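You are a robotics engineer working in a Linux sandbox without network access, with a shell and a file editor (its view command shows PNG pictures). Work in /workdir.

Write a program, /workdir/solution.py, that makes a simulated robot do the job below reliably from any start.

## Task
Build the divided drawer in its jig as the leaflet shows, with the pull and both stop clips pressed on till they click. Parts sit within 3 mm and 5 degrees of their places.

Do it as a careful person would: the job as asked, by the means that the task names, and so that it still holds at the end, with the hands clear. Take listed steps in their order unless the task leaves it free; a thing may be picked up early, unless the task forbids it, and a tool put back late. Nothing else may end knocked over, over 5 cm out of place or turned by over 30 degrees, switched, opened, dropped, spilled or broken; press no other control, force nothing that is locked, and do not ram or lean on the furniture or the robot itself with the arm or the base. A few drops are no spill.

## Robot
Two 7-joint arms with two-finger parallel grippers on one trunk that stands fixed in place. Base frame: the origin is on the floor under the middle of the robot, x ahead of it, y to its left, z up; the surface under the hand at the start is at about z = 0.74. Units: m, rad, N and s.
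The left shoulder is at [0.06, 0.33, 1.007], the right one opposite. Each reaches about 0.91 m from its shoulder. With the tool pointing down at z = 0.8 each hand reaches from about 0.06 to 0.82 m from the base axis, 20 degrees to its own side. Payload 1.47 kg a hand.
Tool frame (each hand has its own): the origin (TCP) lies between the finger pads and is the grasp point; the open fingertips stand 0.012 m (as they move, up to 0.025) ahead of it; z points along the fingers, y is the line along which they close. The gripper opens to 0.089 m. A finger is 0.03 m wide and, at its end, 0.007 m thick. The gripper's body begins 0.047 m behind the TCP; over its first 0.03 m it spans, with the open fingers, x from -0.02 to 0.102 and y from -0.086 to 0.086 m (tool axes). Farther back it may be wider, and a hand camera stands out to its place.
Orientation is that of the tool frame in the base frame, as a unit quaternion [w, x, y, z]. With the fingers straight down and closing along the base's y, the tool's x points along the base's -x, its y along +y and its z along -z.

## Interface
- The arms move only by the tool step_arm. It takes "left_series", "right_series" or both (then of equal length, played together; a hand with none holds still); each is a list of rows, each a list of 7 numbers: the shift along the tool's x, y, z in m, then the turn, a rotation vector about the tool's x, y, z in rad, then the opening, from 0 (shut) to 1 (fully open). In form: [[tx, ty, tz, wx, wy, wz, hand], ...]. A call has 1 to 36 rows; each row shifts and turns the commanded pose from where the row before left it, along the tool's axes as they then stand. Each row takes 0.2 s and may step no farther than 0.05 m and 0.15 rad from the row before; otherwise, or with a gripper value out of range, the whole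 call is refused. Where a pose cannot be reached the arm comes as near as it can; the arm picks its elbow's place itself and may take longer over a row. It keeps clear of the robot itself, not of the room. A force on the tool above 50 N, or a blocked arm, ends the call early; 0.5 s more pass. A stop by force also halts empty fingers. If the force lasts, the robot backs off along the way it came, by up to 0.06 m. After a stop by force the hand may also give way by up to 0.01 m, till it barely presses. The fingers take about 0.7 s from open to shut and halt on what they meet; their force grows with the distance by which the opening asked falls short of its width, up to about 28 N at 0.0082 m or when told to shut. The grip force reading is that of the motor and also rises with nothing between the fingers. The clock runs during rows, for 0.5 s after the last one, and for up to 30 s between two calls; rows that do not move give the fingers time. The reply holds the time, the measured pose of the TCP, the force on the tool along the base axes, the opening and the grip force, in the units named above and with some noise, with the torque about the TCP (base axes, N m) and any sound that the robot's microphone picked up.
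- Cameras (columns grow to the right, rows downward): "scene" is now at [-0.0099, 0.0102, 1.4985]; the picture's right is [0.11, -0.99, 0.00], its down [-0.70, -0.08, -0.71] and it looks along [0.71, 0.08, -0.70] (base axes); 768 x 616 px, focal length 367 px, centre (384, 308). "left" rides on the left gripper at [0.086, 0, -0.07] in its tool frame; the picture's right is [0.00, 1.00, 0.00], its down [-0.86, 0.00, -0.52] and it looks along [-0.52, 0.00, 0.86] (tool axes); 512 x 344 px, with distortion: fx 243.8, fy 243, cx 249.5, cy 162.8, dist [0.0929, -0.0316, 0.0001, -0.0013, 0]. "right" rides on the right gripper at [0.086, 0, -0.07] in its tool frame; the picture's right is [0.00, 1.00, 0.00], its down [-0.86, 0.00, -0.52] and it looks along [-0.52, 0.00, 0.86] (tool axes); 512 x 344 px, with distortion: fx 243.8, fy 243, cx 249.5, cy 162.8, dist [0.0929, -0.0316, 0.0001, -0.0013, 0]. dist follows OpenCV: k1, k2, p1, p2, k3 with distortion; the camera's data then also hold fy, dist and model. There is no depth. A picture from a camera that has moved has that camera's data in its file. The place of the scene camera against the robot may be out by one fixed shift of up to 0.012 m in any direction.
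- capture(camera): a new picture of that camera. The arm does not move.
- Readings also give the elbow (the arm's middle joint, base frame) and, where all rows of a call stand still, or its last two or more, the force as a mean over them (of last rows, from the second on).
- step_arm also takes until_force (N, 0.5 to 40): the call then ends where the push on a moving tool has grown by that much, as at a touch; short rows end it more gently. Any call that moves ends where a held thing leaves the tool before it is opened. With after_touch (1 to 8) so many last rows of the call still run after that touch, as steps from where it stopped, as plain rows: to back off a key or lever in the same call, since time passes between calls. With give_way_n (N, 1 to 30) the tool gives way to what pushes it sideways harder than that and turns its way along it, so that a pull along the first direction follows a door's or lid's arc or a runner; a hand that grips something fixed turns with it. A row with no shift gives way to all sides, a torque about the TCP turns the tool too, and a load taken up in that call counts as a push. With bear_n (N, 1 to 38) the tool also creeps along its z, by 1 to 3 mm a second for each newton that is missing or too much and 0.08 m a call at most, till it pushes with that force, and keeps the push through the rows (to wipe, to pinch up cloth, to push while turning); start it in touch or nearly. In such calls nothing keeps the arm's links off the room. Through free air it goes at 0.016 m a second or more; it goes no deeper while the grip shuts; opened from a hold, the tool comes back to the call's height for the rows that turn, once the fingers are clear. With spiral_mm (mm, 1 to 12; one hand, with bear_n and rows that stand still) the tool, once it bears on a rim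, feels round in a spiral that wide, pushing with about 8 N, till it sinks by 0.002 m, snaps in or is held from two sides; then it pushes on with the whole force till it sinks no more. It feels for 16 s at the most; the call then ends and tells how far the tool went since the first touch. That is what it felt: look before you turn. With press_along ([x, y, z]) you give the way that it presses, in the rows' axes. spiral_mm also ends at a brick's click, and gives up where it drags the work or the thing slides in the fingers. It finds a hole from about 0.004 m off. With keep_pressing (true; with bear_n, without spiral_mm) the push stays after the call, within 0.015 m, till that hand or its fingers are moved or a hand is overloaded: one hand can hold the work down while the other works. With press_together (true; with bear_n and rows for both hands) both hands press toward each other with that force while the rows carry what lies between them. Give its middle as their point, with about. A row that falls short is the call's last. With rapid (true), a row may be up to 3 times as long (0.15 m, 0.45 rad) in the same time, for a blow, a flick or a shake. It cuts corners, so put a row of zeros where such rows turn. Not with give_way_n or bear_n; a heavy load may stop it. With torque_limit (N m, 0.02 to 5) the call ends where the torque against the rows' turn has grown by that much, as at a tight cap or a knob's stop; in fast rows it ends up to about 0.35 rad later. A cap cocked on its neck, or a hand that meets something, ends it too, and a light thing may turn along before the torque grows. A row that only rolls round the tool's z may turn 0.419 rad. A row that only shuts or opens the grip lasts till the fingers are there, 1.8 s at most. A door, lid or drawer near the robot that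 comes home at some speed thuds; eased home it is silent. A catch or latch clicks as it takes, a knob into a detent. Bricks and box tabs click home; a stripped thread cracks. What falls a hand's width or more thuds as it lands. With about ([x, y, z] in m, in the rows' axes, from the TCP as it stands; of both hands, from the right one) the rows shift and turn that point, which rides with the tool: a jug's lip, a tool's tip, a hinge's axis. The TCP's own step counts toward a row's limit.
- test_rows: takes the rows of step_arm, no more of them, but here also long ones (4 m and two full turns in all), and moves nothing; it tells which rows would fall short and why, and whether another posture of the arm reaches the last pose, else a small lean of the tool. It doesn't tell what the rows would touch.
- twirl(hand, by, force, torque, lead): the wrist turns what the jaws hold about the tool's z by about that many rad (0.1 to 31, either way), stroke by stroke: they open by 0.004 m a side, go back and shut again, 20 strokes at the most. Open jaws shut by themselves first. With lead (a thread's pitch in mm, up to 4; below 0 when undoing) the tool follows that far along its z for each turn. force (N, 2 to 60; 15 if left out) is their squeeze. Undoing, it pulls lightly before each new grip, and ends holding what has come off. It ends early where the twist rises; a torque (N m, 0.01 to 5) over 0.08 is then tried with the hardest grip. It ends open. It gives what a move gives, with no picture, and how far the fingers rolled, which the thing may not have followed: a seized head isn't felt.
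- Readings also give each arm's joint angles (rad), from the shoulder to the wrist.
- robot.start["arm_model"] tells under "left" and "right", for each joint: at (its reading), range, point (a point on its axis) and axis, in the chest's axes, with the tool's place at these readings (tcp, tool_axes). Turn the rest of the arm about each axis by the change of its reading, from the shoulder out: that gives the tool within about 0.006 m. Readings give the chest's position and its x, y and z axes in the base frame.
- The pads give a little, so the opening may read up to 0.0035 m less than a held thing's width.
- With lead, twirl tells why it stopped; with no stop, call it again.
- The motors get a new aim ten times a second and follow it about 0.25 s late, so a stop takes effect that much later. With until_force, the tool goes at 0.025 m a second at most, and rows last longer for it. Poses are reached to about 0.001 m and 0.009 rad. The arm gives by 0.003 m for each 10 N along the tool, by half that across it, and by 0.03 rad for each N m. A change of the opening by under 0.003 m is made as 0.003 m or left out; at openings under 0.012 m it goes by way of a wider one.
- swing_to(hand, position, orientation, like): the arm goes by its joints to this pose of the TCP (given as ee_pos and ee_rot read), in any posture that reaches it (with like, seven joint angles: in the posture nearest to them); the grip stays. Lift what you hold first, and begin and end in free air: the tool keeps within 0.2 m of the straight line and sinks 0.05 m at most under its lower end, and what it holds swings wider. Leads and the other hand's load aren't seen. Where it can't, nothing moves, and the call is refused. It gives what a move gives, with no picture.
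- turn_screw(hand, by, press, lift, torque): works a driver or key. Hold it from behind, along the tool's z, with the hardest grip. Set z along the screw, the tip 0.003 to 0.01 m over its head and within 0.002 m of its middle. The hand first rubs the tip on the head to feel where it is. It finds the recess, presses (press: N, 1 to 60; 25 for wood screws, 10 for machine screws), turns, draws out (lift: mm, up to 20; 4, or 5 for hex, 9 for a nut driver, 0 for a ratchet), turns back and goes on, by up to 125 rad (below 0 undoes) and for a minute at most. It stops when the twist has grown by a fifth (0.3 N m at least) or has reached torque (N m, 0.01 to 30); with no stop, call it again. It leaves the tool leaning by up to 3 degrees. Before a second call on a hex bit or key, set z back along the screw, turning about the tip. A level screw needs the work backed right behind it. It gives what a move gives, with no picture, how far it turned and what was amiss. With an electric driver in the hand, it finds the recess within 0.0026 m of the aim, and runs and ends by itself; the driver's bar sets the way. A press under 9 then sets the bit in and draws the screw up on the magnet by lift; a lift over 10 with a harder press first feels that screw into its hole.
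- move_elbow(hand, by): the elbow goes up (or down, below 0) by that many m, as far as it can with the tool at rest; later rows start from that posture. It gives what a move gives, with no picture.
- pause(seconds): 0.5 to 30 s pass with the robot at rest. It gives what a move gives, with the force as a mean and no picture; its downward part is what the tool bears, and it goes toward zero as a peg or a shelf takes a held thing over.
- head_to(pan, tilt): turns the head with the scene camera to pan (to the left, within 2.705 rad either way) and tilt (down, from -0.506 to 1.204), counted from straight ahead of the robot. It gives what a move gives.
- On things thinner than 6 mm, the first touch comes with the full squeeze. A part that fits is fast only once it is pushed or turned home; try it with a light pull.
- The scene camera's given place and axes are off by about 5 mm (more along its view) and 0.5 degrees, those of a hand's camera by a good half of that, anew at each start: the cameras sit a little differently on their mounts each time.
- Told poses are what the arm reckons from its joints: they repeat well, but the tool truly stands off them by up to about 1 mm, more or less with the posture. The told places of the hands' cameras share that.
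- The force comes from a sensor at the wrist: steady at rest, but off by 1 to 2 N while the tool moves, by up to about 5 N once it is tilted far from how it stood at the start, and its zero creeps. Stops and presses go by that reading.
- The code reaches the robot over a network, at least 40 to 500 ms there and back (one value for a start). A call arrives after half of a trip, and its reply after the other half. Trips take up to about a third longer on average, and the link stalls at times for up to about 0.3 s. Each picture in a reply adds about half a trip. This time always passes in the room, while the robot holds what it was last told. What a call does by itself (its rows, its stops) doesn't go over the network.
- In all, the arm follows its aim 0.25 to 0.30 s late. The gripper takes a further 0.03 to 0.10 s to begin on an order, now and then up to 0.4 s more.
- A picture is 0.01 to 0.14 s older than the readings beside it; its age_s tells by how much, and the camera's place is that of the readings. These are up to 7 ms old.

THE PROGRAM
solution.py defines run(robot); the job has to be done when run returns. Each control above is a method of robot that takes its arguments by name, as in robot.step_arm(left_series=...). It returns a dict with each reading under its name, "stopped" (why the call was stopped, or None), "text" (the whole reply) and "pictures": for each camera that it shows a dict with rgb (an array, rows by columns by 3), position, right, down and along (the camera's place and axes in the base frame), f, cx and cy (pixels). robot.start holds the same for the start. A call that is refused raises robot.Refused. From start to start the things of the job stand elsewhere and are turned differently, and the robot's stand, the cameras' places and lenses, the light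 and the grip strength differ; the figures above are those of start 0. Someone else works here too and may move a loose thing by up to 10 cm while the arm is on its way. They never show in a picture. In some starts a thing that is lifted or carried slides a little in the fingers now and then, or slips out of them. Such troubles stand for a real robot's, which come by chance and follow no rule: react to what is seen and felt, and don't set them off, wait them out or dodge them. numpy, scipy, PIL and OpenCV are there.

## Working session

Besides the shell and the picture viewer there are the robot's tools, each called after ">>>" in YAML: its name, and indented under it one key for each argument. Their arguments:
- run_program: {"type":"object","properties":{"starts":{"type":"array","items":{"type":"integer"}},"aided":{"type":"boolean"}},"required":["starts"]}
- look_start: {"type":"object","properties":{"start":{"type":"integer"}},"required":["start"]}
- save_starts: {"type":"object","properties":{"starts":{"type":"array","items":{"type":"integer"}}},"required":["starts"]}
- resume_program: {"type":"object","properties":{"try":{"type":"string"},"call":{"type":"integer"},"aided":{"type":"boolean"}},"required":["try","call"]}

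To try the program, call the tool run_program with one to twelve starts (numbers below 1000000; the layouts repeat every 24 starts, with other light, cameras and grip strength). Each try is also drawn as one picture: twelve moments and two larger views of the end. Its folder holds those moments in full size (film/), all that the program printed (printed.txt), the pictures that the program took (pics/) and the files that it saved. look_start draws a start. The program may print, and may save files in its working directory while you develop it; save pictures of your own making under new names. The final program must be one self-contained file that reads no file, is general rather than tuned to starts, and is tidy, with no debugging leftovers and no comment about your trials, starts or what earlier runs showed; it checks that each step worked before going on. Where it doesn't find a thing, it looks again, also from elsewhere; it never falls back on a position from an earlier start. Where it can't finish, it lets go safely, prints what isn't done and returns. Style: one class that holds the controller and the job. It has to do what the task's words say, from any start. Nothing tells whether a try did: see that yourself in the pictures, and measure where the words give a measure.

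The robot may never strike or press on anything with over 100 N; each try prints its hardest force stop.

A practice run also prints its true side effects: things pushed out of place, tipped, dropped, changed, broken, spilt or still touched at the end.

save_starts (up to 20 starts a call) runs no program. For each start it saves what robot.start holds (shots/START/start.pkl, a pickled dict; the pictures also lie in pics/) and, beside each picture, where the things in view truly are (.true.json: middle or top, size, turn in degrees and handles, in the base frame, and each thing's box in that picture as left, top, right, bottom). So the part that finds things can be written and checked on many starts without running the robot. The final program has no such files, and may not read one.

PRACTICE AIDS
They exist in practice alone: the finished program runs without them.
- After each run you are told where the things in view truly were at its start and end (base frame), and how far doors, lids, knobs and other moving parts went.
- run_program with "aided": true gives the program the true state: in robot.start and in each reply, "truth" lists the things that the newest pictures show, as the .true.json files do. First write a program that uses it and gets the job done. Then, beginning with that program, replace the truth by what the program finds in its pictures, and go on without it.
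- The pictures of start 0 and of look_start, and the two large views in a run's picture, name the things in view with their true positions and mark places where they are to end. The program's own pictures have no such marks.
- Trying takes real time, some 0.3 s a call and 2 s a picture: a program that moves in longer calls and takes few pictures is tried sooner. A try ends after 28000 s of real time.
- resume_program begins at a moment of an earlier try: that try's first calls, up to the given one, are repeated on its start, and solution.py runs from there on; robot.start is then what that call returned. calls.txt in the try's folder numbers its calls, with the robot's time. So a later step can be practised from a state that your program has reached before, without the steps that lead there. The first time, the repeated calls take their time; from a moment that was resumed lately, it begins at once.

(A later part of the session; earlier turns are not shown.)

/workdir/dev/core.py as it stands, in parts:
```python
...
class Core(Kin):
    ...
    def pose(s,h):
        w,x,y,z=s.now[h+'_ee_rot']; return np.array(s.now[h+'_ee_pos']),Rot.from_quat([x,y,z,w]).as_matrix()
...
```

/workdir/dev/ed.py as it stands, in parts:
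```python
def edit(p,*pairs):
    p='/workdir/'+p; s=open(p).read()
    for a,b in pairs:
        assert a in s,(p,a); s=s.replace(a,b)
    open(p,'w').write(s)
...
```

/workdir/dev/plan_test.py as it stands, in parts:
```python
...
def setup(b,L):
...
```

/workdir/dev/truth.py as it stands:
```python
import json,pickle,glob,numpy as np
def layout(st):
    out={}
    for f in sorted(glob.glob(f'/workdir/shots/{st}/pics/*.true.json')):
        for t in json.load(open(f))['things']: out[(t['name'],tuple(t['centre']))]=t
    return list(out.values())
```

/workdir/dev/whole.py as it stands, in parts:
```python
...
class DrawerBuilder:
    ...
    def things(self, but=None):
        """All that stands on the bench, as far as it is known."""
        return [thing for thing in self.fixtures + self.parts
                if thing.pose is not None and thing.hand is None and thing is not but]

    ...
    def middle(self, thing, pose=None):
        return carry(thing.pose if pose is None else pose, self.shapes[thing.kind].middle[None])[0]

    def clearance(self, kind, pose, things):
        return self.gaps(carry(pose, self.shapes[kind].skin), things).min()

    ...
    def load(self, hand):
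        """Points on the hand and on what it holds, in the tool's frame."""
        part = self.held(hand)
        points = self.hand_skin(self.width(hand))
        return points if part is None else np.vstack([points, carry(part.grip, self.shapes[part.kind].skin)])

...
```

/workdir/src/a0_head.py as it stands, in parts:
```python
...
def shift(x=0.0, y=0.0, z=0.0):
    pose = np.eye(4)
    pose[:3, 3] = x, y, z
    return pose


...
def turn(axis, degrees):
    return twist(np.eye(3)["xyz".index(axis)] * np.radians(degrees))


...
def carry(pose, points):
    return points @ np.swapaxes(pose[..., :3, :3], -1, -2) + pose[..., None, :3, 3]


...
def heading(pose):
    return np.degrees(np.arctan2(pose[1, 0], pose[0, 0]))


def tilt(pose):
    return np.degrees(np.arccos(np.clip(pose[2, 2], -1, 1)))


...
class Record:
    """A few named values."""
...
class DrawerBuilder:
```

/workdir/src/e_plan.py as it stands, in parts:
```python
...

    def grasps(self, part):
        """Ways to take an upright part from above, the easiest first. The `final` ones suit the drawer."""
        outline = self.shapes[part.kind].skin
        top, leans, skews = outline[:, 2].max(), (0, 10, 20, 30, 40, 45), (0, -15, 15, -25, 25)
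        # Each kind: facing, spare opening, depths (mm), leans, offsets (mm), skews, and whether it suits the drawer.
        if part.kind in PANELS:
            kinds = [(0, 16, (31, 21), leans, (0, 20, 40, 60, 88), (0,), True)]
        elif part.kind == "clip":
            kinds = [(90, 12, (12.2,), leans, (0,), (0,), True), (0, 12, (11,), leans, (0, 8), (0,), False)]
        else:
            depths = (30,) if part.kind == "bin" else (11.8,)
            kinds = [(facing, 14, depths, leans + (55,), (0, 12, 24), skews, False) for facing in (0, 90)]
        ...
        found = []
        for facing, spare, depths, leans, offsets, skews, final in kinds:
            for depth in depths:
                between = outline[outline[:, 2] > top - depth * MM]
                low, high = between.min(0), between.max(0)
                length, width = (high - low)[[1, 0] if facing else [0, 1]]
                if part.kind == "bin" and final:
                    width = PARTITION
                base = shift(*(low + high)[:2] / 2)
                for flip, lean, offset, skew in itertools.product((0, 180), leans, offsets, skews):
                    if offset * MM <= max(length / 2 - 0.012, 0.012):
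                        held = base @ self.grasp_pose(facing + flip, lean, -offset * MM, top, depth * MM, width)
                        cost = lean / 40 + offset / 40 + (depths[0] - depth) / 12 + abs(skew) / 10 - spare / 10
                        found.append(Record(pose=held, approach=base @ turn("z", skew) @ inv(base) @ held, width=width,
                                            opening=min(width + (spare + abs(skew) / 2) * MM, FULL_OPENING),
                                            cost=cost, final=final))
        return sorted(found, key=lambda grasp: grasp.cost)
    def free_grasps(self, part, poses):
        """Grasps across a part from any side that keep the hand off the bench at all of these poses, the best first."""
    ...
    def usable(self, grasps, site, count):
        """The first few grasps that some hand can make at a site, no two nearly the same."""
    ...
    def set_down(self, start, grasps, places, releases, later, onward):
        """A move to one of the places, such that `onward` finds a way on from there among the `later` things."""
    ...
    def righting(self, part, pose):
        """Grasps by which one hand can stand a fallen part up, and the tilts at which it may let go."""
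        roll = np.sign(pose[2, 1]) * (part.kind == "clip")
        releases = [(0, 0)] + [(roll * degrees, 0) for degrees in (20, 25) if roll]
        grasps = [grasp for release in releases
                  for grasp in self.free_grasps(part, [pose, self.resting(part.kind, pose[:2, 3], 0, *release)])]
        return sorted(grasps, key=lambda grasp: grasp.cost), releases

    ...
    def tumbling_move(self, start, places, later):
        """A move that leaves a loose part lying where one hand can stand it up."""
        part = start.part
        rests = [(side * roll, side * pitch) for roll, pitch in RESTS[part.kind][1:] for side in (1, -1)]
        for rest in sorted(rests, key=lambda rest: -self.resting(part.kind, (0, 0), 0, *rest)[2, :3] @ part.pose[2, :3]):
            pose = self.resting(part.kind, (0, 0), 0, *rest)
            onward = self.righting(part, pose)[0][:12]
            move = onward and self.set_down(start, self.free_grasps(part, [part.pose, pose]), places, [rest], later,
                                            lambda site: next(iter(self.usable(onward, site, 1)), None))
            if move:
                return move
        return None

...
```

```bash
cd /workdir && cat src/m_job.py src/n_job.py; cat dev/harness.py dev/build.py aided.py dev/aided.py 2>/dev/null
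```

```text
    # ------------------------------------------------------------------ handling parts

    def take(self, part, move):
        """Picks the part up. Returns False, with nothing touched, if it does not lie as the move was planned."""
        hand, grasp, site = move.hand, move.grasp, move.start
        joints = self.access(hand, grasp, site)
        top = self.overhead(hand, self.backed_off(part.pose @ grasp.approach, site.rise), self.hand_skin(grasp.opening))
        roomy = self.is_clear(hand, joints, top, self.hand_skin(FULL_OPENING), self.things(), 0.008)
        self.travel(hand, top, joints, FULL_OPENING if roomy else grasp.opening)
        views = [self.see(hand)]
        self.look_at(part, views)
        change = inv(site.pose @ grasp.approach) @ part.pose @ grasp.approach
        change = max(norm(change[:3, 3]) / 0.002, norm(rotation_vector(change)) / 0.05)
        if change > 8 or change > 1 and self.access(hand, grasp, self.site(part, part.pose, site.others)) is None:
            return False
        self.glide(hand, opening=grasp.opening)
        self.glide(hand, self.backed_off(part.pose @ grasp.approach, site.rise), rest=1)
        self.look_at(part, views + [self.see(hand)])
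        self.close_on(part, hand, grasp, part.pose, self.backed_off(part.pose @ grasp.approach, site.rise))
        part.stood = part.pose
        part.seems = self.held_pose(part) if move.final else None
        self.lift(hand, site.rise, pace=0.008)
        return True

    def close_on(self, part, hand, grasp, pose, start):
        """Feels its way in from a start to a grasp on a part at a pose, and shuts the fingers."""
        self.settle(hand, start)
        start, way = self.aim[hand], (pose @ grasp.approach - start)[:3, 3]
        blocked = self.glide(hand, shift(*way) @ start, pace=0.004, until_force=6)
        if not blocked:
            self.glide(hand, rest=1)
            miss = inv(self.tool(hand)) @ pose @ grasp.approach
            self.glide(hand, opening=0, rest=2)
        if blocked or not self.holds(hand, grasp):
            self.glide(hand, opening=grasp.opening, rest=1)
            self.glide(hand, start)
            if part.hand is None:
                self.forget(part)
            raise Setback(f"the grasp on the {part.name} failed")
        part.grip = shift(miss[0, 3], 0, miss[2, 3]) @ twist(rotation_vector(miss) * [0, 1, 0]) @ inv(grasp.pose)
        part.hand, part.grasp = hand, grasp

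    def pass_over(self, part, move):
        """The other hand takes over a panel in the air."""
        giver, taker, grasp = move.hand, move.then.hand, move.then.grasp
        self.rise(giver)
        self.swing(giver, move.meeting @ inv(part.grip))
        self.glide(taker, opening=0.07)
        self.swing(taker, move.meeting @ grasp.pose @ shift(z=-0.08))
        self.glide(taker, rest=1)
        views = [self.see(hand) for hand in HANDS]
        guess = self.locate(part, [self.tool(giver) @ part.grip], views, spread(6, 1, 6, 1, 8, 1), (), self.tool(giver), (8, 4, 2))[0]
        part.grip = inv(self.tool(giver)) @ guess.pose
        self.glide(taker, opening=grasp.opening + 0.008)
        self.close_on(part, taker, grasp, guess.pose, guess.pose @ grasp.pose @ shift(z=-0.045))
        self.glide(giver, opening=move.grasp.opening, rest=2)
        self.glide(giver, self.aim[giver] @ shift(z=-0.08))

    def bring(self, part, site):
        """Carries the held part to above a site."""
        above = shift(z=site.rise + 0.015) @ site.pose @ inv(part.grip)
        self.travel(part.hand, self.overhead(part.hand, above, self.load(part.hand)), self.access(part.hand, part.grasp, site))

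    def let_go(self, part, rest):
        hand = part.hand
        self.glide(hand, opening=part.grasp.opening, rest=2)
        part.hand, part.pose = None, rest
        self.glide(hand, self.backed_off(self.aim[hand], 0.035), pace=0.01, rest=1)

    def put_down(self, part, site):
        """Sets the held part on the bench, feeling for it."""
        self.bring(part, site)
        self.settle(part.hand, shift(z=0.025) @ site.pose @ inv(part.grip))
        self.lift(part.hand, -0.027, pace=0.0015, until_force=3)
        self.let_go(part, site.pose if site.rest is None else site.rest)

    def put_aside(self, part):
        """Sets a held part down at a free place: upright if it can, else as it was taken up."""
        things, hand = self.things(), part.hand
        self.rise(hand)
        rests = [(0, 0)] + [(side * roll, side * pitch) for roll, pitch in RESTS.get(part.kind, [(90, 0)]) for side in (1, -1)]
        sites = (site for rest in rests for place in self.free_places(part, things)
                 if (self.resting(part.kind, place, 0, *rest) @ part.grasp.pose)[2, 2] < -0.35
                 for site in self.berths(part, place, things, [rest]) if self.access(hand, part.grasp, site) is not None)
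        self.put_down(part, next(sites, None) or self.site(part, part.stood, things))

    def hops(self, seat):
        """Small shifts of a seat at which to feel for the way in, the nearest first."""
        steps = sorted(itertools.product((0, 1, -1, 2, -2, 3, -3), repeat=2), key=lambda step: np.hypot(1.1 * step[0], step[1]))
        return [shift(*turn("z", heading(seat))[:3, :2] @ step * MM) @ seat for step in steps[:29]]

    def insert(self, part, seat):
        """Feels the held part into its seat and pushes it home. Returns how far it still seems to stand proud."""
        hand = part.hand
        self.glide(hand, shift(z=part.drop + 0.02) @ seat @ inv(part.grip), rest=1)
        for count, hop in enumerate(self.hops(seat)):
            if count % 4 == 0:
                self.look_at_held(part)
            tool = hop @ inv(part.grip)
            self.settle(hand, shift(z=part.drop + (0.008 if part.kind == "long divider" else 0.004)) @ tool)
            above = self.aim[hand]
            proud = self.push_home(part, hand, tool)
            if proud < (0.012 if part.drop > 0.03 else 0.0025):
                return proud
            self.glide(hand, above, pace=0.008)
        raise Setback(f"the {part.name} did not go in")

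    def push_home(self, part, hand, tool):
        def proud():
            return (self.tool(hand) - tool)[2, 3]
        if not self.lift(hand, part.drop - proud() - 0.009, pace=0.001, until_force=3) or proud() < part.drop - 0.003:
            self.lift(hand, -proud() - 0.006, pace=0.001 if part.kind in PRESS_POINTS else 0.003, until_force=8)
        return proud()

    def press_on(self, part, hand, force):
        """Presses on a part with shut fingertips, up to a force or a click. Returns whether it is home."""
        top = np.array(PRESS_POINTS.get(part.kind, (0, 0, self.shapes[part.kind].size[2] / MM))) * MM
        for extra in range(0, 30, 5):
            tool = self.aim[hand] @ turn("y", extra)
            tip = [-0.0156 * np.clip(tool[2, 0] / 0.08, -1, 1), 0, self.fingertip(0)]
            tool[:3, 3] = carry(part.pose, top[None])[0] - tool[:3, :3] @ tip
            if min(self.slack(hand, tool), self.slack(hand, shift(z=0.014) @ tool)) > -0.002:
                break
        clicks = self.clicks
        self.glide(hand, shift(z=0.014) @ tool, opening=0, rest=2)
        self.settle(hand, shift(z=0.014) @ tool)
        above, unloaded = self.aim[hand], self.force(hand)
        self.lift(hand, -0.014, pace=0.002, until_force=4)
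        for _ in range(12):
            if self.clicks > clicks or (self.force(hand) - unloaded)[2] > force or self.lift(hand, -0.003, pace=0.001):
                break
        home = self.clicks > clicks if part.kind in PRESS_POINTS else (self.tool(hand) - tool)[2, 3] < 0.002
        self.glide(hand, above, pace=0.004)
        return home

    def set_upright(self, part, seat):
        """Nudges a wall that was set in aslant upright, with the back of the near finger as the fingers open."""
        hand, start = part.hand, self.aim[part.hand]
        self.glide(hand, opening=part.grasp.width + 0.004, rest=1)
        outward = -seat.rest[:3, 1]
        axis = np.cross(outward, [0, 0, 1])
        way = 0.037 * np.radians(seat.slant) + 0.012
        for extra in range(0, 16):
            end = twist(axis * np.radians(extra)) @ start
            end[:3, 3] = start[:3, 3] + outward * (way - 0.025 * np.radians(extra)) + [0, 0, 0.003]
            if min(self.slack(hand, end), self.slack(hand, shift(z=0.035) @ end)) > -0.003:
                break
        part.grasp.opening = part.grasp.width + 0.024
        self.glide(hand, opening=part.grasp.opening, rest=1)
        self.glide(hand, end, pace=0.002, until_force=4)

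    def seat(self, part, seat):
        """Puts the held part into the drawer, presses it home and sees that it sits there."""
        hand, clicks = part.hand, self.clicks
        self.bring(part, seat)
        home = self.insert(part, seat.pose) < 0.0025
        if seat.slant:
            self.set_upright(part, seat)
        self.let_go(part, seat.rest)
        if part.kind in PRESS_POINTS:
            home = self.clicks > clicks or self.press_on(part, hand, 39)
        elif not home:
            home = self.press_on(part, hand, 8)
        self.rise(hand)
        self.glide(hand, opening=0.06, rest=2)
        part.done = home and self.is_seated(part, [self.see(hand)])
        if not part.done:
            self.forget(part)
            raise Setback(f"the {part.name} does not sit right")

    def make_move(self, part, move):
        if not self.take(part, move):
            return
        if move.final:
            self.seat(part, move.goal)
        elif move.then:
            self.pass_over(part, move)
            self.put_down(part, move.then.goal)
        else:
            self.put_down(part, move.goal)

    # ------------------------------------------------------------------ the job

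    def survey(self):
        """Finds the jig, the leaflet, the bench's rim and all parts, and how the three cameras truly sit."""
        for pan, down in ((-0.1, 0.85), (0.15, 0.95), (-0.4, 0.75), (0.4, 0.75)):
            self.now = self.robot.head_to(pan=pan, tilt=down)
            self.overview = self.glance()
            pose = self.spot_felt(self.overview)
            if pose is not None:
                break
        else:
            raise Setback("the jig is nowhere to be seen")
        self.jig, *inside = (self.add_fixture(kind, pose) for kind in ("jig", "bottom", "felt"))
        leaflet = self.add_fixture("leaflet", self.spot_leaflet([self.overview]))
        self.map_bench(self.overview)
        felts, racks = [], {}
        for hand, side in zip(HANDS, (1, -1)):
            views = self.inspect(self.middle(inside[1]), 0.25, 2, [hand])
            for opening in (0.05, 0.02):
                self.glide(hand, opening=opening, rest=2)
                views.append(self.see(hand))
            self.calibrate(hand, views)
            felts += views[:-2]
            racks[side] = self.inspect(carry(pose, np.array([[0, 0.3 * side, 0.06]]))[0], 0.24, 3, [hand])
        pose = self.measure_felt(felts)
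        for thing in [self.jig] + inside:
            thing.pose = pose
        self.spot_panels(racks)
        self.correct_head(self.overview)
        self.map_bench(self.overview)
        leaflet.pose = self.spot_leaflet([self.overview], leaflet.pose)
        for part in self.parts:
            if part.pose is None:
                part.seen = pose
                self.find(part, [self.overview] + ([] if part.kind == "pull" else felts + racks[1] + racks[-1]))
        for first, second in itertools.combinations(self.parts, 2):
            if (first.kind, first.colour) == (second.kind, second.colour) and (
                    (first.pose - second.pose)[:3, 3] @ (pose @ (first.place - second.place))[:3, 3] < 0):
                first.pose, second.pose = second.pose, first.pose
        self.overview.things = [Record(kind=thing.kind, pose=thing.pose) for thing in self.things()]

    def move_ahead(self):
        """A loose part that the growing drawer would put out of reach, and a move that shifts it beforehand."""
        for part in self.parts:
            if part.kind not in PANELS and not part.done and part.planned is not part.pose:
                part.planned, later = part.pose, self.things_before(part)
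                move = not self.next_move(part, later) and self.next_move(part, self.things(), later)
                if move:
                    return part, move
        return None

    def advance(self):
        """Makes the next move, after a look over the bench."""
        for part in self.parts:
            if part.hand:
                self.put_aside(part)
        self.review()
        part = next(part for part in self.parts if not part.done)
        if part.kind not in PRESS_POINTS and self.misplacement(part, part.pose) < 0.8:
            part.done = True
            return
        part, move = part.kind in PANELS and self.move_ahead() or (part, self.next_move(part, self.things()))
        if not move:
            self.forget(part)
            raise Setback(f"no hand gets at the {part.name}")
        self.make_move(part, move)

    def check_drawer(self):
        """Looks at the finished drawer from all sides. What does not sit right is to be done again."""
        views = [view for hand in HANDS for view in self.inspect(self.jig.pose[:3, 3] + [0, 0, 0.06], 0.22, 2, [hand])]
        for part in self.parts:
            if views and not self.is_seated(part, views):
                self.forget(part)

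    def build(self):
        """Does the whole job. It gives up where the same trouble keeps coming back."""
        self.survey()
        troubles = {}
        for _ in range(70):
            try:
                self.advance()
                if all(part.done for part in self.parts):
                    self.check_drawer()
            except (Setback, self.robot.Refused) as setback:
                troubles[str(setback)] = troubles.get(str(setback), 0) + 1
                if troubles[str(setback)] > 4:
                    raise Setback(setback) from setback
            if all(part.done for part in self.parts):
                return
        raise Setback("it took too many moves")

    def stand_clear(self):
        """Sets down what the hands still hold, and draws them back."""
        for hand in HANDS:
            with suppress(Setback, self.robot.Refused):
                if self.held(hand):
                    self.put_aside(self.held(hand))
            with suppress(Setback, self.robot.Refused):
                if self.held(hand):
                    self.lift(hand, -0.3, pace=0.004, until_force=3)
                    self.let_go(self.held(hand), None)
                self.park(hand)


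def run(robot):
    builder = DrawerBuilder(robot)
    try:
        builder.build()
    except (Setback, robot.Refused) as trouble:
        missing = ", ".join(part.name for part in builder.parts if not part.done)
        print(f"Not finished, because {trouble}. Not fitted: {missing}.")
    else:
        print("The drawer is built.")
    builder.stand_clear()
"""dev only: logs every call, keeps pictures, subclasses the builder"""
import sys,pickle,time,traceback,glob,os; sys.path.insert(0,'/workdir/dev')
import numpy as np, build, cv2
from scipy.optimize import least_squares
G=build.load(); globals().update({k:v for k,v in G.items() if not k.startswith('__')})
np.set_printoptions(precision=1,suppress=True,linewidth=200)
LOG=open('log.txt','a') if not os.getcwd().startswith('/workdir') or 'runs' in os.getcwd() else sys.stdout
def log(*a): print(*a,file=LOG,flush=True)
class Spy:
    def __init__(s,robot):
        s.r=robot; s.Refused=robot.Refused; s.start=dict(robot.start); s.pics=[]; s.now=robot.start; s.truth=robot.start.get('truth'); s.n=0; s.tag=''
    def __getattr__(s,name):
        def call(**kw):
            s.n+=1
            try: r=getattr(s.r,name)(**kw)
            except s.Refused as e: log(s.n,name,'REFUSED',e); raise
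            if r.get('pictures') and r.get('truth') is not None: s.truth=r['truth']
            if name=='capture':
                c=kw['camera']; p=dict(r['pictures'][c]); p.update(cam=c,tag=s.tag,n=s.n,truth=r.get('truth'),now={k:v for k,v in r.items() if k not in('pictures','text','truth','arm_model')})
                s.pics.append(p); log(s.n,'pic',len(s.pics)-1,c,s.tag)
            else:
                s.now=r; h=kw.get('hand') or ('left' if 'left_series' in kw else 'right')
                extra=[('STOP:touch' if 'as much as was asked' in l else l) for l in r['text'].split('\n') if l and not l.startswith(('left_','right_','time','chest','head','left joints','right joints'))]
                o={k:v for k,v in kw.items() if k not in('hand','left_series','right_series','position','orientation','like')}
                log(s.n,name[:5],h[0],len(kw.get(h+'_series',())),'t%.0f'%r['time'],np.array(r[h+'_ee_pos'])*1e3,'F',np.array(r.get(h+'_mean force',r[h+'_ft_force'])),'w%.1f'%(r[h+'_grip_width']*1e3),o or '',*extra)
            return r
        return call
    def save(s): pickle.dump(dict(pics=s.pics,start={k:v for k,v in s.start.items() if k!='pictures'}),open('pics.pkl','wb'))
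import glob,sys
def source(): return ''.join(open(f).read() for f in sorted(glob.glob('/workdir/src/*.py')))
def load():
    g={'__name__':'drawer'}; src=source(); open('/workdir/dev/whole.py','w').write(src); exec(compile(src,'/workdir/dev/whole.py','exec'),g); return g
import sys; sys.path.insert(0,'/workdir/dev')
from harness import *
import plan_test as PT
from survey_run import which
NAME={'front':'drawer front','back':'drawer back','side':'drawer side','short divider':'short divider','long divider':'long divider','bin':'drawer bin','pull':'edge pull','clip':'stop clip'}
class Aided(DrawerBuilder):
    def cap(s,c,tag):
        s.robot.tag=tag; r=s.robot.capture(camera=c); p=s.robot.pics[-1]
        p['world']=[(t.name,t.kind,t.pose,t.hand,getattr(t,'grip',None)) for t in s.fixtures+s.parts]; p['tool']=None if c=='scene' else s.tool(c)
        return r['truth']
    def near(s,part,truth,c):
        L=[t for t in truth if t['name']==NAME[part.kind]]
        t=min(L,key=lambda t:norm(t['centre']-c)) if L else None
        return t
    def centre(s,part,pose): return carry(pose,s.shapes[part.kind].middle[None])[0]
    def from_truth(s,part,t,like):
        T=turn('z',t['yaw']+(180 if part.kind in('back','side') else 0))@turn('x',t['tilt'] if part.kind=='clip' else 0)@shift(*-s.shapes[part.kind].middle)
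        T=shift(*t['centre'])@T
        if part.kind in SYMMETRIC and T[2,2]>.9 and like is not None and T[:3,0]@like[:3,0]<0: T=T@turn('z',180)
        if part.kind not in PANELS and t['centre'][2]<.77: T=shift(z=BENCH-carry(T,s.shapes[part.kind].skin)[:,2].min())@T
        return T
    def look_at(s,part,hand):
        c=s.centre(part,part.pose); t=s.near(part,s.cap(hand,'at '+part.name),c)
        if t is not None and norm(t['centre']-c)>.012: log('FAIL moved',part.name,(t['centre']-c)*1e3)
        log('   truth',t and (t['centre'],t['yaw'],t['tilt']),'expected',c*1e3,round(heading(part.pose)))
        if t is None or norm(t['centre']-c)>.12 : part.pose=None; raise Setback('not seen')
        part.pose=s.from_truth(part,t,part.pose)
    def find(s,part):
        for h in HANDS: s.park(h)
        L=[t for t in s.cap('scene','find '+part.name) if t['name']==NAME[part.kind]]
        L=[t for t in L if not any(o is not part and o.kind==part.kind and o.pose is not None and norm(s.centre(o,o.pose)-t['centre'])<.015 for o in s.parts)]
        log('   find',L)
        if L: views(s,L[0]['centre'],.27 if part.kind in PANELS else .2,3,'lost '+part.name)
        if not L or (L[0]['tilt']>10 and part.kind!='clip') or (part.kind in PANELS and L[0]['tilt']>3): raise KeyError('lost')
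        part.pose=s.from_truth(part,L[0],None)
    def look_at_held(s,part,tag='held '):
        T=s.tool(part.hand); c=s.centre(part,T@part.grip); t=s.near(part,s.cap(part.hand,tag+part.name),c)
        if t is None: log('   held not seen'); return
        d=(t['centre']-c)@T[:3,:3]; log('   held off',d*1e3,t['yaw'],t['tilt'],'exp',round(heading(T@part.grip),1))
        if norm(d)>.0018: part.grip=shift(d[0],0,d[2])@part.grip
    def look_at_seat(s,part,seat):
        s.look_at_held(part,'seat '); return seat
    def is_seated(s,part,hand):
        c=s.centre(part,part.pose); t=s.near(part,s.cap(hand,'done '+part.name),c)
        log('DONE',part.name,t and (np.round((t['centre']-c)*1e3,1),t['yaw'],t['tilt']),'t%.0f'%s.now['time']); return True
    def recover(s,part,why):
        log('SETBACK',part.name,why); part.fails=getattr(part,'fails',0)+1
        if part.fails>3 or part.hand or 'no hand' in str(why): raise KeyError('give up')
    def make_move(s,part,move):
        log('MOVE',part.name,PT.describe(s,part,move)); DrawerBuilder.make_move(s,part,move)
LEAF={}
def begin(robot,st=None):
    R=Spy(robot)
    if st is None: st=which(robot)
    else: s0=pickle.load(open(f'/workdir/shots/{st}/start.pkl','rb')); R.start={**s0,**R.start}
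    b=Aided(R); log('layout',st); PT.setup(b,PT.layout(st)); return R,b
def views(b,target,dist,n,tag,things=None,hands=None):
    things=things or b.things(); target=np.array(target)
    opts={h:b.viewpoints(h,target,dist,n,things) for h in hands or HANDS}
    h=max(opts,key=lambda h:len(opts[h])-norm(b.arms[h].shoulder-target))
    T=[]
    for v in opts[h]:
        try: b.travel(h,v.tool,v.joints,FULL_OPENING)
        except Setback as e: log('FAIL',tag,e); continue
        T=b.cap(h,tag); leaf(b,T)
    if len(opts[h])<n: log('FAIL few views',tag,len(opts[h]))
    return h,T
def leaf(b,T):
    for t in T:
        if t['name']=='drawer leaflet':
            log('leaflet',t['centre'],t['yaw']); [f for f in b.fixtures if f.kind=='leaflet'][0].pose=shift(*t['centre'][:2],.74)@turn('z',t['yaw'])@shift(y=-.0965)@turn('x',-29)
def look_round(b):
    for h in HANDS: b.park(h)
    b.now=b.robot.head_to(pan=-0.1,tilt=0.85); leaf(b,b.cap('scene','parked')); J=b.jig.pose
    for h,sg in(('left',1),('right',-1)):
        c=J[:3,3]+[0,0,.0137]
        views(b,c,.25,2,'felt',hands=[h])
        for w in(.05,.02): b.glide(h,opening=w,rest=2); b.cap(h,'w%d'%(w*1e3))
        views(b,c+[0,sg*.30,.06],.24,2,'rack',hands=[h])
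    for p in b.parts[8:]:
        h,T=views(b,b.centre(p,p.pose),.19,3,'loose '+p.name,[t for t in b.things() if t is not p] )
def run(robot,only=None):
    R,b=begin(robot)
    try:
        look_round(b)
        try: b.clear_the_way()
        except Setback as e: log('SETBACK early',e)
        for p in b.parts:
            try: b.fit(p)
            except (KeyError,Setback) as e:
                log('FAIL gave up',p.name,e)
                if p.hand: raise
        for h in HANDS: b.park(h)
        b.cap('scene','end')
        for h in HANDS: views(b,b.jig.pose[:3,3]+[0,0,.06],.22,2,'final',hands=[h])
    except Exception: log(traceback.format_exc()); print('ERR')
    R.save()
```

```bash
cd /workdir && grep -n "def grasps" -A62 src_016/e_plan.py; grep -n "def next_move" -A45 src_016/e_plan.py; cat dev/plan_test.py dev/data.py dev/ed.py
```

```text
56:    def grasps(self, part, pose):
57-        """Ways to take a part that rests at this pose, the easiest first."""
58-        level = shift(*pose[:3, 3]) @ turn("z", heading(pose))
59-        outline = carry(inv(level) @ pose, self.shapes[part.kind].skin)
60-        top, leans, skews = outline[:, 2].max(), (0, 10, 20, 30, 40, 45), (0, -15, 15, -25, 25)
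61-        # Each kind: facing, spare opening, depths (mm), leans, offsets (mm), skews, and whether it suits the drawer.
62-        if part.kind in PANELS:
63-            kinds = [(0, 16, (31, 21), leans, (0, 20, 40, 60, 88), (0,), True)]
64-        elif part.kind == "clip" and pose[2, 2] > 0.9:
65-            kinds = [(90, 12, (12.2,), leans, (0,), (0,), True), (0, 12, (11,), leans, (0, 8), (0,), False)]
66-        elif part.kind == "clip":
67-            kinds = [(90, 12, (24, 19, 14), leans, (0,), (0, -20, 20), False),
68-                     (0, 8, (24.5, 13), leans, (0, 4, 8, 12), (0,), False)]
69-        else:
70-            depths = (30,) if part.kind == "bin" else (11.8,)
71-            kinds = [(facing, 14, depths, leans + (55,), (0, 12, 24), skews, False) for facing in (0, 90)]
72-            kinds.append((90, 14, (26, 19), leans[:-1], (0,), (0,), True) if part.kind == "bin"
73-                         else (0, 14, depths, leans, (0,), (0,), True))
74-        found = []
75-        for facing, spare, depths, leans, offsets, skews, final in kinds:
76-            for depth in depths:
77-                between = outline[outline[:, 2] > top - depth * MM]
78-                low, high = between.min(0), between.max(0)
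79-                length, width = (high - low)[[1, 0] if facing else [0, 1]]
80-                if part.kind == "bin" and final:
81-                    width = PARTITION
82-                base = inv(pose) @ level @ shift(*(low + high)[:2] / 2)
83-                for flip, lean, offset, skew in itertools.product((0, 180), leans, offsets, skews):
84-                    if offset * MM <= max(length / 2 - 0.012, 0.012):
85-                        held = base @ self.grasp_pose(facing + flip, lean, -offset * MM, top, depth * MM, width)
86-                        cost = lean / 40 + offset / 40 + (depths[0] - depth) / 12 + abs(skew) / 10 - spare / 10
87-                        found.append(Record(pose=held, approach=base @ turn("z", skew) @ inv(base) @ held, width=width,
88-                                            opening=min(width + (spare + abs(skew) / 2) * MM, FULL_OPENING),
89-                                            cost=cost, final=final))
90-        return sorted(found, key=lambda grasp: grasp.cost)
91-
92-    def righting_grasps(self, side):
93-        """Grasps on the ends of a fallen clip, from so far aside that the hand can stand it up."""
94-        width = self.shapes["clip"].size[0]
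95-        poses = {slope: shift(0, side * 0.0042, 0.0083) @ turn("x", -side * slope) @ turn("z", side * 90)
96-                 @ turn("x", 180) @ shift(z=-self.fingertip(width)) for slope in (59, 64, 55)}
97-        return [Record(pose=pose, approach=pose, width=width, opening=width + 0.012, cost=abs(slope - 60) / 10)
98-                for slope, pose in poses.items()]
99-
100-    def seats(self, part, things):
101-        """Sites at which the part may be let go in the drawer; a far wall may be set in aslant."""
102-        place, rise = self.jig.pose @ part.place, part.drop + 0.008
103-        seats = [self.site(part, place @ turn("z", flip), things, rise, rest=place @ turn("z", flip))
104-                 for flip in ((0, 180) if part.kind in SYMMETRIC else (0,))]
105-        if part.kind == "back":
106-            seats += [self.site(part, place @ shift(y=0.0072) @ turn("x", -slant) @ shift(y=-0.008), things, rise,
107-                                1 + slant / 4, slant, place) for slant in range(4, 19, 2)]
108-        return seats
109-
110-    def best_move(self, start, grasps, goals):
111-        """The cheapest choice of hand, grasp and goal that works at both ends."""
112-        best = None
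113-        for grasp, goal in sorted(itertools.product(grasps, goals), key=lambda pair: pair[0].cost + pair[1].cost):
114-            if best and grasp.cost + goal.cost >= best.cost:
115-                break
116-            for hand in HANDS:
117-                if (start.known.get((hand, id(grasp)), [True])[0] is None or self.access(hand, grasp, goal) is None
118-                        or self.access(hand, grasp, start) is None):
163:    def next_move(self, part, things, later=None):
164-        """The part's next move: into the drawer, or else to where it can go on from, now or among `later` things."""
165-        things, then = ([thing for thing in group if thing.name != part.name] for group in (things, later or things))
166-        start, seats = self.site(part, part.pose, things), self.seats(part, then)
167-        finals = [grasp for grasp in self.grasps(part, np.eye(4)) if grasp.final]
168-        roll = np.degrees(np.arctan2(part.pose[2, 1], part.pose[2, 2]))
169-        upright = abs(roll) < 20
170-        move = upright and not later and self.best_move(start, finals, seats)
171-        if move:
172-            move.final = True
173-            return move
174-        places = self.free_places(part, things + then)
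175-        grasps = self.grasps(part, part.pose) if upright else self.righting_grasps(np.sign(roll))
176-        rolls = (0,) if upright else np.sign(roll) * np.array([0, 20, 25])
177-        move = self.set_down(start, grasps, places, rolls, then, lambda site: self.best_move(site, finals, seats))
178-        if move or upright:
179-            return move
180-        return self.set_down(start, self.grasps(part, part.pose), places, (roll,), then, lambda site: next(
181-            (grasp for grasp in grasps for hand in HANDS if self.access(hand, grasp, site) is not None), None))
182-
183-    def things_before(self, part):
184-        """The bench as it will be when a part's turn comes."""
185-        earlier = list(itertools.takewhile(lambda other: other is not part, self.parts))
186-        built = [Record(name=other.name, kind=other.kind, pose=self.jig.pose @ other.place) for other in earlier]
187-        return built + [thing for thing in self.things() if all(thing is not other for other in earlier)]
188-
import sys,time; sys.path.insert(0,'/workdir/dev')
from truth import *; import build
globals().update(build.load())
def from_truth(b,t):
    kind=t['name'].replace('drawer ','').replace('stop ','').replace('edge ','')
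    c=np.array(t['centre']); yaw=t['yaw']
    if kind=='clip': return kind,shift(*c)@turn('z',yaw)@turn('x',t['tilt'])@shift(z=-0.014)
    if kind in('back','side'): yaw+=180
    return kind,shift(c[0],c[1],t['foot_top_z'][0])@turn('z',yaw)
def setup(b,L):
    J=np.array([t for t in L if t['name']=='drawer front'][0]['centre'])+[.01,-.415,0]; J[2]=.74
    b.jig=b.add_fixture('jig',shift(*J)); b.add_fixture('bottom',shift(*J)); b.add_fixture('felt',shift(*J))
    lf=[t for t in L if t['name']=='drawer leaflet']
    known=json.load(open('/workdir/dev/leaf.json')).get('%.2f %.2f %.3f'%(J[0],J[1],[t for t in L if t['name']=='edge pull'][0]['centre'][0]))
    c,yaw=known or ((lf[0]['centre'],lf[0]['yaw']) if lf else (J+[.28,0.05,0],-90))
    b.add_fixture('leaflet',shift(c[0],c[1],.74)@turn('z',yaw)@shift(y=-.0965)@turn('x',-29))
    pool=[from_truth(b,t) for t in L if t['name'] not in('drawer leaflet','drawer bottom')]
    for p in b.parts:
        c=[i for i,(k,T) in enumerate(pool) if k==p.kind]
        key={'left side':lambda T:-T[1,3],'right short divider':lambda T:T[1,3],'far long divider':lambda T:T[1,3],'left clip':lambda T:-T[1,3]}.get(p.name,lambda T:0)
        i=min(c,key=lambda i:key(pool[i][1])); p.pose=pool.pop(i)[1]
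        if p.kind in PANELS: b.add_fixture('rack',shift(x=J[0]-p.pose[0,3]-(.01 if p.pose[1,3]>J[1] else 0))@p.pose)
    g=np.array([(x,y) for x in np.arange(-.24,.38,.01) for y in np.arange(-.68,.7,.01)])
    b.bare=np.c_[g+J[:2],np.minimum(np.minimum(g[:,0]+.24,.38-g[:,0]),np.minimum(g[:,1]+.68,.7-g[:,1]))]
def describe(b,p,m):
    if m.then: return 'PASS %s lean%d off%d>%d'%(m.hand,tilt(p.pose@m.grasp.pose@turn('x',180)),m.grasp.pose[0,3]*1e3,m.then.grasp.pose[0,3]*1e3)
    T=p.pose@m.grasp.approach; G=m.goal.pose@m.grasp.pose
    ln=lambda T:int(round(np.degrees(np.arccos(min(1,-T[2,2])))*np.sign(T[2,0]+1e-9)))
    s=f"{m.hand[0].upper()}{ln(T)}"
    if p.kind in PANELS:
        o=(m.grasp.pose[:3,3]+0.015*m.grasp.pose[:3,2])[0]
        if abs(o)>.012:s+=f"o{o*1e3:.0f}"
    if not np.allclose(m.grasp.approach,m.grasp.pose): s+='skew'
    if m.goal.slant: s+=f"s{m.goal.slant}"
    if not m.final: s+=f">{ln(G)}w{m.grasp.width*1e3:.0f}@{(G-b.jig.pose)[0,3]*1e3:.0f},{(G-b.jig.pose)[1,3]*1e3:.0f}"
    return s
def simulate(b):
    out=[]
    for k in range(40):
        p=next((p for p in b.parts if not p.done),None)
        if p is None: break
        q,m=p.kind in PANELS and b.move_ahead() or (p,b.next_move(p,b.things()))
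        if not m: out.append('NONE:'+q.name); q.done=True; q.pose=b.jig.pose@q.place; continue
        out.append(('EARLY:'+q.name+':' if q is not p else '')+describe(b,q,m)); q.pose=(m.then or m).goal.rest; q.done=m.final
    return out
if len(sys.argv)>1 and sys.argv[0].endswith('plan_test.py'):
    for st in map(int,sys.argv[1:]):
        b=DrawerBuilder(Record(start=pickle.load(open(f'/workdir/shots/{st}/start.pkl','rb')))); setup(b,layout(st)); t0=time.time()
        o=simulate(b); print(st,b.jig.pose[:2,3].round(2),'%.0fs'%(time.time()-t0),len(o),' '.join(x for x in o if 'NONE' in x or 'EARLY' in x),flush=True)
import sys; sys.path.insert(0,'/workdir/dev')
from harness import *
import plan_test as PT
from PIL import Image
np.set_printoptions(precision=2,suppress=True,linewidth=200)
class FR: Refused=KeyError
S0=pickle.load(open('/workdir/shots/0/start.pkl','rb')); r0=FR(); r0.start=S0; N0=shift(.0862,0,-.0695); N0[:3,:3]=Rotation.from_matrix(np.transpose([[0,1,0],[-.8561,0,-.5168],[-.5168,0,.8561]])).as_matrix(); NOM=dict(left=N0,right=N0)
def load(run):
    """run: '16:2' -> builder, pictures"""
    a,st=run.split(':'); d=pickle.load(open(glob.glob(f'/workdir/runs/{int(a):03d}_start{st}/pics.pkl')[0],'rb'))
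    r=FR(); r.start=dict(d['start']); P=d['pics']
    r.start['pictures']=S0['pictures']
    b=DrawerBuilder(r)
    b.cameras=NOM
    for p in P:
        if p['cam'] in HANDS:
            T=b.camera_pose(p)@inv(N0); x,y,z,w=Rotation.from_matrix(T[:3,:3]).as_quat(); p['now']={**p['now'],p['cam']+'_ee_pos':T[:3,3],p['cam']+'_ee_rot':[w,x,y,z]}
    if os.path.exists('/workdir/dev/mounts.pkl'):
        M=pickle.load(open('/workdir/dev/mounts.pkl','rb'))
        for h in HANDS+('scene',): b.mounts[h]=M.get((run,h),np.eye(4))
    return b,P
def world(b,p):
    """puts the builder into the state it had at a picture"""
    b.now=p['now']; b.fixtures=[]
    for n,k,T,h,g in p['world']:
        q=next((q for q in b.parts if q.name==n),None)
        if q: q.pose,q.hand,q.grip=T,h,g
        else:
            f=b.add_fixture(k,T)
            if k=='jig': b.jig=f
    g=np.array([(x,y) for x in np.arange(-.22,.3,.01) for y in np.arange(-.6,.6,.01)]); b.bare=np.c_[g+b.jig.pose[:2,3],np.full(len(g),.1)]
def save(ims,cols,f='/workdir/dev/a.png'):
    h=max(i.shape[0] for i in ims); w=max(i.shape[1] for i in ims); rows=-(-len(ims)//cols)
    o=np.zeros((rows*h,cols*w,3),np.uint8)
    for k,i in enumerate(ims):
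        i=np.clip(i,0,255).astype(np.uint8); i=i if i.ndim==3 else np.dstack([i]*3)
        o[k//cols*h:k//cols*h+i.shape[0],k%cols*w:k%cols*w+i.shape[1]]=i
    Image.fromarray(o).save(f)
R16=['16:%d'%k for k in (2,4,8,11,13,19,20,21)]; R15=['15:9','15:18','15:3']
def view(b,p):
    b.now=p['now']; return b.make_view(p['cam'],p)
def draw(b,v,outs,sc=2,box=None,cols=((255,0,0),(0,255,255),(255,0,255),(0,0,255))):
    im=cv2.resize(v.image,None,fx=sc,fy=sc,interpolation=cv2.INTER_CUBIC).clip(0,255).astype(np.uint8)
    for k,P in enumerate(outs):
        for u in b.project(v,P)[0]:
            if abs(u).max()<2000: cv2.circle(im,tuple(np.round(((u+.5)*sc-.5)*16).astype(int).tolist()),12,cols[k%4],-1,cv2.LINE_AA,4)
    return im if box is None else im[max(0,int(box[1]*sc)):int(box[3]*sc),max(0,int(box[0]*sc)):int(box[2]*sc)]
def edit(p,*pairs):
    p='/workdir/'+p; s=open(p).read()
    for a,b in pairs:
        assert a in s,(p,a); s=s.replace(a,b)
    open(p,'w').write(s)
def between(p,a,b,new):
    p='/workdir/'+p; s=open(p).read(); i=s.index(a); j=s.index(b,i) if b else len(s); open(p,'w').write(s[:i]+new+s[j:])
```

```bash
cd /workdir/dev && cat t3.py; cat why.py | head -40; cat > t4.py <<'E'
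import sys; sys.argv=['x']+sys.argv[1:]
from plan_test import *
for st in range(24):
    b=DrawerBuilder(Record(start=pickle.load(open(f'/workdir/shots/{st}/start.pkl','rb')))); setup(b,layout(st))
    o=[]
    for p in b.parts[-2:]:
        if tilt(p.pose)>5 or st in(3,8,11,17,21):
            o.append('%s rel %s yaw %d roll %d gap %.1f'%(p.name,np.round((b.middle(p)-b.jig.pose[:3,3])*1e3),heading(p.pose),np.degrees(np.arctan2(p.pose[2,1],p.pose[2,2])),1e3*b.clearance('clip',p.pose,[t for t in b.things(but=p) if t.kind!='bench'])))
    print(st,b.jig.pose[:2,3].round(2),o)
E
python3 t4.py
```

```text
import plan_test as PT; from plan_test import *
for st in map(int,sys.argv[1:]):
    b=DrawerBuilder(Record(start=pickle.load(open(f'/workdir/shots/{st}/start.pkl','rb')))); setup(b,layout(st)); out=[];t0=time.time()
    for p in b.parts:
        if p.kind=='clip' and tilt(p.pose)>20:
            t0=time.time(); m=b.next_move(p,b.things_before(p)); print(st,p.name,round(tilt(p.pose)),m and describe(b,p,m),m and (np.round(m.grasp.pose[:3,3]*1e3+b.fingertip(.024)*1e3*m.grasp.pose[:3,2],1),round(tilt(m.goal.pose)),round(tilt(m.goal.rest)),round(m.grasp.cost,2)),'%.0fs'%(time.time()-t0),flush=True)
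import sys; sys.path.insert(0,'/workdir/dev')
from plan_test import *
from collections import Counter
def why(self, hand, grasp, site):
        tool = site.pose @ (grasp.approach if site.rest is None else grasp.pose)
        above = shift(z=site.rise) @ tool
        if self.slack(hand, tool)<0: return 'slack'
        if self.slack(hand, above) < 0: return 'slackup'
        opened, shut = self.hand_skin(grasp.opening), self.hand_skin(grasp.width)
        def who(P,ths,m): return ','.join(t.name for t in ths if self.gaps(P,[t],0.01).min()<m)
        w=who(carry(tool, opened), site.things,.0018) or who(carry(tool, shut), site.others,.0012)
        if w: return 'gap '+w
        joints = self.solve(hand, tool)
        if joints is None: return 'ik'
        if not self.is_clear(hand, joints, tool, opened, site.things, 0.0018): return 'arm'
        loaded = np.vstack([opened, carry(inv(grasp.pose), self.shapes[site.part.kind].skin)])
        top = self.overhead(hand, above, loaded)
        raised = self.solve(hand, top, joints)
        if raised is None or np.abs(raised - joints).max() > 0.9: return 'raise'
        for share in (0.3, 0.6, 1):
            pose = shift(*(top - above)[:3, 3] * share) @ above
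            if not self.is_clear(hand, raised, pose, loaded, site.others, 0.005): return 'lift '+who(carry(pose,loaded),site.others,.005)
        return 'ok'
for arg in sys.argv[1:]:
    st,i=map(int,arg.split(':'))
    b=DrawerBuilder(Record(start=pickle.load(open(f'/workdir/shots/{st}/start.pkl','rb')))); setup(b,layout(st))
    for p in b.parts[:i]: p.pose=b.jig.pose@p.place
    p=b.parts[i]; th=[t for t in b.things() if t is not p]
    print('==',st,p.name,(p.pose-b.jig.pose)[:2,3].round(3),round(heading(p.pose)),'jig',b.jig.pose[:2,3].round(2),'leaf',[((t.pose-b.jig.pose)[:2,3].round(3)) for t in th if t.kind=='leaflet'])
    s=b.site(p,p.pose,th); G=b.grasps(p,p.pose)
    for h in HANDS:
        print(' pick',h,Counter(why(b,h,g,s) for g in G).most_common(7))
        print(' seat',h,Counter(why(b,h,g,x) for g in b.grasps(p,np.eye(4)) if g.final for x in b.seats(p,th)).most_common(7))
    if p.kind in PANELS:
      for h in HANDS:
        C=Counter((why(b,h,g,s),why(b,h,g,x)) for g in G for x in b.seats(p,th))
        print(' both',h,[(k,v) for k,v in C.most_common() if 'ok' in k])
      print(b.next_move(p,b.things()) is not None)
0 [0.61 0.08] ['left clip rel [ 129. -305.   10.] yaw -97 roll 119 gap 17.0', 'right clip rel [-165. -375.   10.] yaw -119 roll 119 gap 59.4']
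1 [ 0.41 -0.02] ['left clip rel [-178.  -94.   10.] yaw 96 roll 119 gap 41.6', 'right clip rel [ 279. -408.   10.] yaw 151 roll 119 gap 60.0']
2 [ 0.66 -0.02] ['left clip rel [-180. -159.   10.] yaw 50 roll 119 gap 28.4', 'right clip rel [ -28. -468.   10.] yaw -41 roll 119 gap 60.0']
3 [0.46 0.03] ['left clip rel [ -78. -185.   10.] yaw 70 roll 119 gap 1.6', 'right clip rel [-175. -218.   10.] yaw -91 roll 119 gap 54.0']
4 [0.61 0.03] ['left clip rel [-142.  -60.   10.] yaw 64 roll 119 gap 3.4', 'right clip rel [-155. -128.   10.] yaw -87 roll 119 gap 15.6']
5 [ 0.66 -0.02] ['left clip rel [-146. -122.   10.] yaw -139 roll 119 gap 4.3', 'right clip rel [-197. -342.   10.] yaw 40 roll 119 gap 54.2']
6 [ 0.51 -0.02] ['left clip rel [-200. -124.   10.] yaw -21 roll 119 gap 60.0', 'right clip rel [ 151. -413.   10.] yaw -168 roll 119 gap 60.0']
7 [0.46 0.03] ['left clip rel [-132. -232.   10.] yaw 79 roll 119 gap 14.8', 'right clip rel [ -43. -436.   10.] yaw -36 roll 119 gap 32.1']
8 [0.71 0.08] ['left clip rel [ 147. -160.   10.] yaw -169 roll 119 gap 11.5', 'right clip rel [ -89. -499.   10.] yaw -83 roll 119 gap 30.8']
9 [ 0.71 -0.07] ['left clip rel [ -27. -183.   10.] yaw 79 roll 119 gap 1.3', 'right clip rel [ 135. -502.   10.] yaw -106 roll 119 gap 47.6']
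10 [ 0.46 -0.07] ['left clip rel [-180.   55.   10.] yaw -58 roll 119 gap 37.6', 'right clip rel [ 180. -284.   10.] yaw 159 roll 119 gap 60.0']
11 [ 0.71 -0.07] ['left clip rel [  81. -179.   10.] yaw 89 roll 119 gap 0.7', 'right clip rel [-176. -278.   10.] yaw -164 roll 119 gap 60.0']
12 [ 0.66 -0.02] ['left clip rel [-145. -167.   10.] yaw -14 roll 119 gap 8.0', 'right clip rel [-205. -267.   10.] yaw 0 roll 119 gap 60.0']
13 [0.71 0.03] ['left clip rel [-141.   29.   10.] yaw 143 roll 119 gap 2.5', 'right clip rel [-172.  -41.   10.] yaw -130 roll 119 gap 29.7']
14 [0.46 0.03] ['left clip rel [-149. -236.   10.] yaw 160 roll 119 gap 31.9', 'right clip rel [ -69. -440.   10.] yaw -85 roll 119 gap 60.0']
15 [0.71 0.08] ['left clip rel [-170.  -64.   10.] yaw -110 roll 119 gap 28.2', 'right clip rel [-200. -181.   10.] yaw -157 roll 119 gap 60.0']
16 [0.66 0.08] ['left clip rel [-183. -113.   10.] yaw 160 roll 119 gap 45.9', 'right clip rel [-116. -499.   10.] yaw 121 roll 119 gap 24.2']
17 [ 0.66 -0.12] ['left clip rel [-143. -136.   10.] yaw -170 roll 119 gap 7.1', 'right clip rel [-175. -202.   10.] yaw 32 roll 119 gap 33.6']
18 [ 0.66 -0.12] ['left clip rel [-142. -158.   10.] yaw 105 roll 119 gap 4.2', 'right clip rel [ -11. -180.   10.] yaw 86 roll 119 gap 1.5']
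19 [ 0.71 -0.02] ['left clip rel [-180. -226.   10.] yaw -9 roll 119 gap 60.0', 'right clip rel [-191. -386.   10.] yaw -143 roll 119 gap 51.7']
20 [0.56 0.03] ['left clip rel [  98. -440.   10.] yaw 50 roll 119 gap 46.2', 'right clip rel [-184. -493.   10.] yaw -13 roll 119 gap 51.7']
21 [ 0.66 -0.02] ['left clip rel [  87. -181.   11.] yaw -105 roll 99 gap 0.0', 'right clip rel [-190. -402.   10.] yaw -79 roll 119 gap 35.4']
22 [0.46 0.03] ['left clip rel [-193.   34.   10.] yaw -45 roll 119 gap 50.9', 'right clip rel [ -42. -535.   10.] yaw 124 roll 119 gap 60.0']
23 [ 0.61 -0.07] ['left clip rel [-188.  -40.   10.] yaw -41 roll 119 gap 46.3', 'right clip rel [ -90. -371.   10.] yaw 18 roll 119 gap 22.2']
```

```bash
cd /workdir/dev && cat > e1.py <<'E'
from ed import *
edit('src/e_plan.py',
('''    def grasps(self, part):
        """Ways to take an upright part from above, the easiest first. The `final` ones suit the drawer."""
        outline = self.shapes[part.kind].skin
''','''    def grasps(self, part, roll=0):
        """Ways to take an upright part, or a rolled clip, from above, the easiest first. `final` ones suit the drawer."""
        outline = carry(turn("x", roll), self.shapes[part.kind].skin)
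'''),
('''        elif part.kind == "clip":
            kinds = [(90, 12, (12.2,)''','''        elif roll:
            kinds = [(90, 12, (24, 19, 14), leans, (0,), (0, -20, 20), False),
                     (0, 8, (24.5, 13), leans, (0, 4, 8, 12), (0,), False)]
        elif part.kind == "clip":
            kinds = [(90, 12, (12.2,)'''),
('''                base = shift(*(low + high)[:2] / 2)''','''                base = turn("x", -roll) @ shift(*(low + high)[:2] / 2)'''),
('''            onward = self.righting(part, pose)[0][:12]
            move = onward and self.set_down(start, self.free_grasps(part, [part.pose, pose]), places, [rest], later,
                                            lambda site: next(iter(self.usable(onward, site, 1)), None))
''','''            onward, grasps = self.righting(part, pose)[0][:12], self.free_grasps(part, [part.pose, pose])
            if part.kind == "clip" and rest[0] and pose[2, :3] @ part.pose[2, :3] > 0.9:
                grasps = self.grasps(part, np.degrees(np.arctan2(*part.pose[2, 1:3]))) + grasps
            move = onward and self.set_down(start, grasps, places, [rest], later,
                                            lambda site: next(iter(self.usable(onward, site, 1)), None))
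'''))
E
python3 e1.py; (python3 plan_test.py 3 8 11 > /tmp/p1 2>&1 &  python3 plan_test.py 17 21 9 18 > /tmp/p2 2>&1; wait); cat /tmp/p1 /tmp/p2
```

```text
3 [0.46 0.03] 20s 17 
8 [0.71 0.08] 15s 18 EARLY:left clip:R40>40w32@-204,-84
11 [ 0.71 -0.07] 17s 16 NONE:left clip
17 [ 0.66 -0.12] 16s 18 
21 [ 0.66 -0.02] 16s 18 
9 [ 0.71 -0.07] 14s 18 
18 [ 0.66 -0.12] 19s 20 
```

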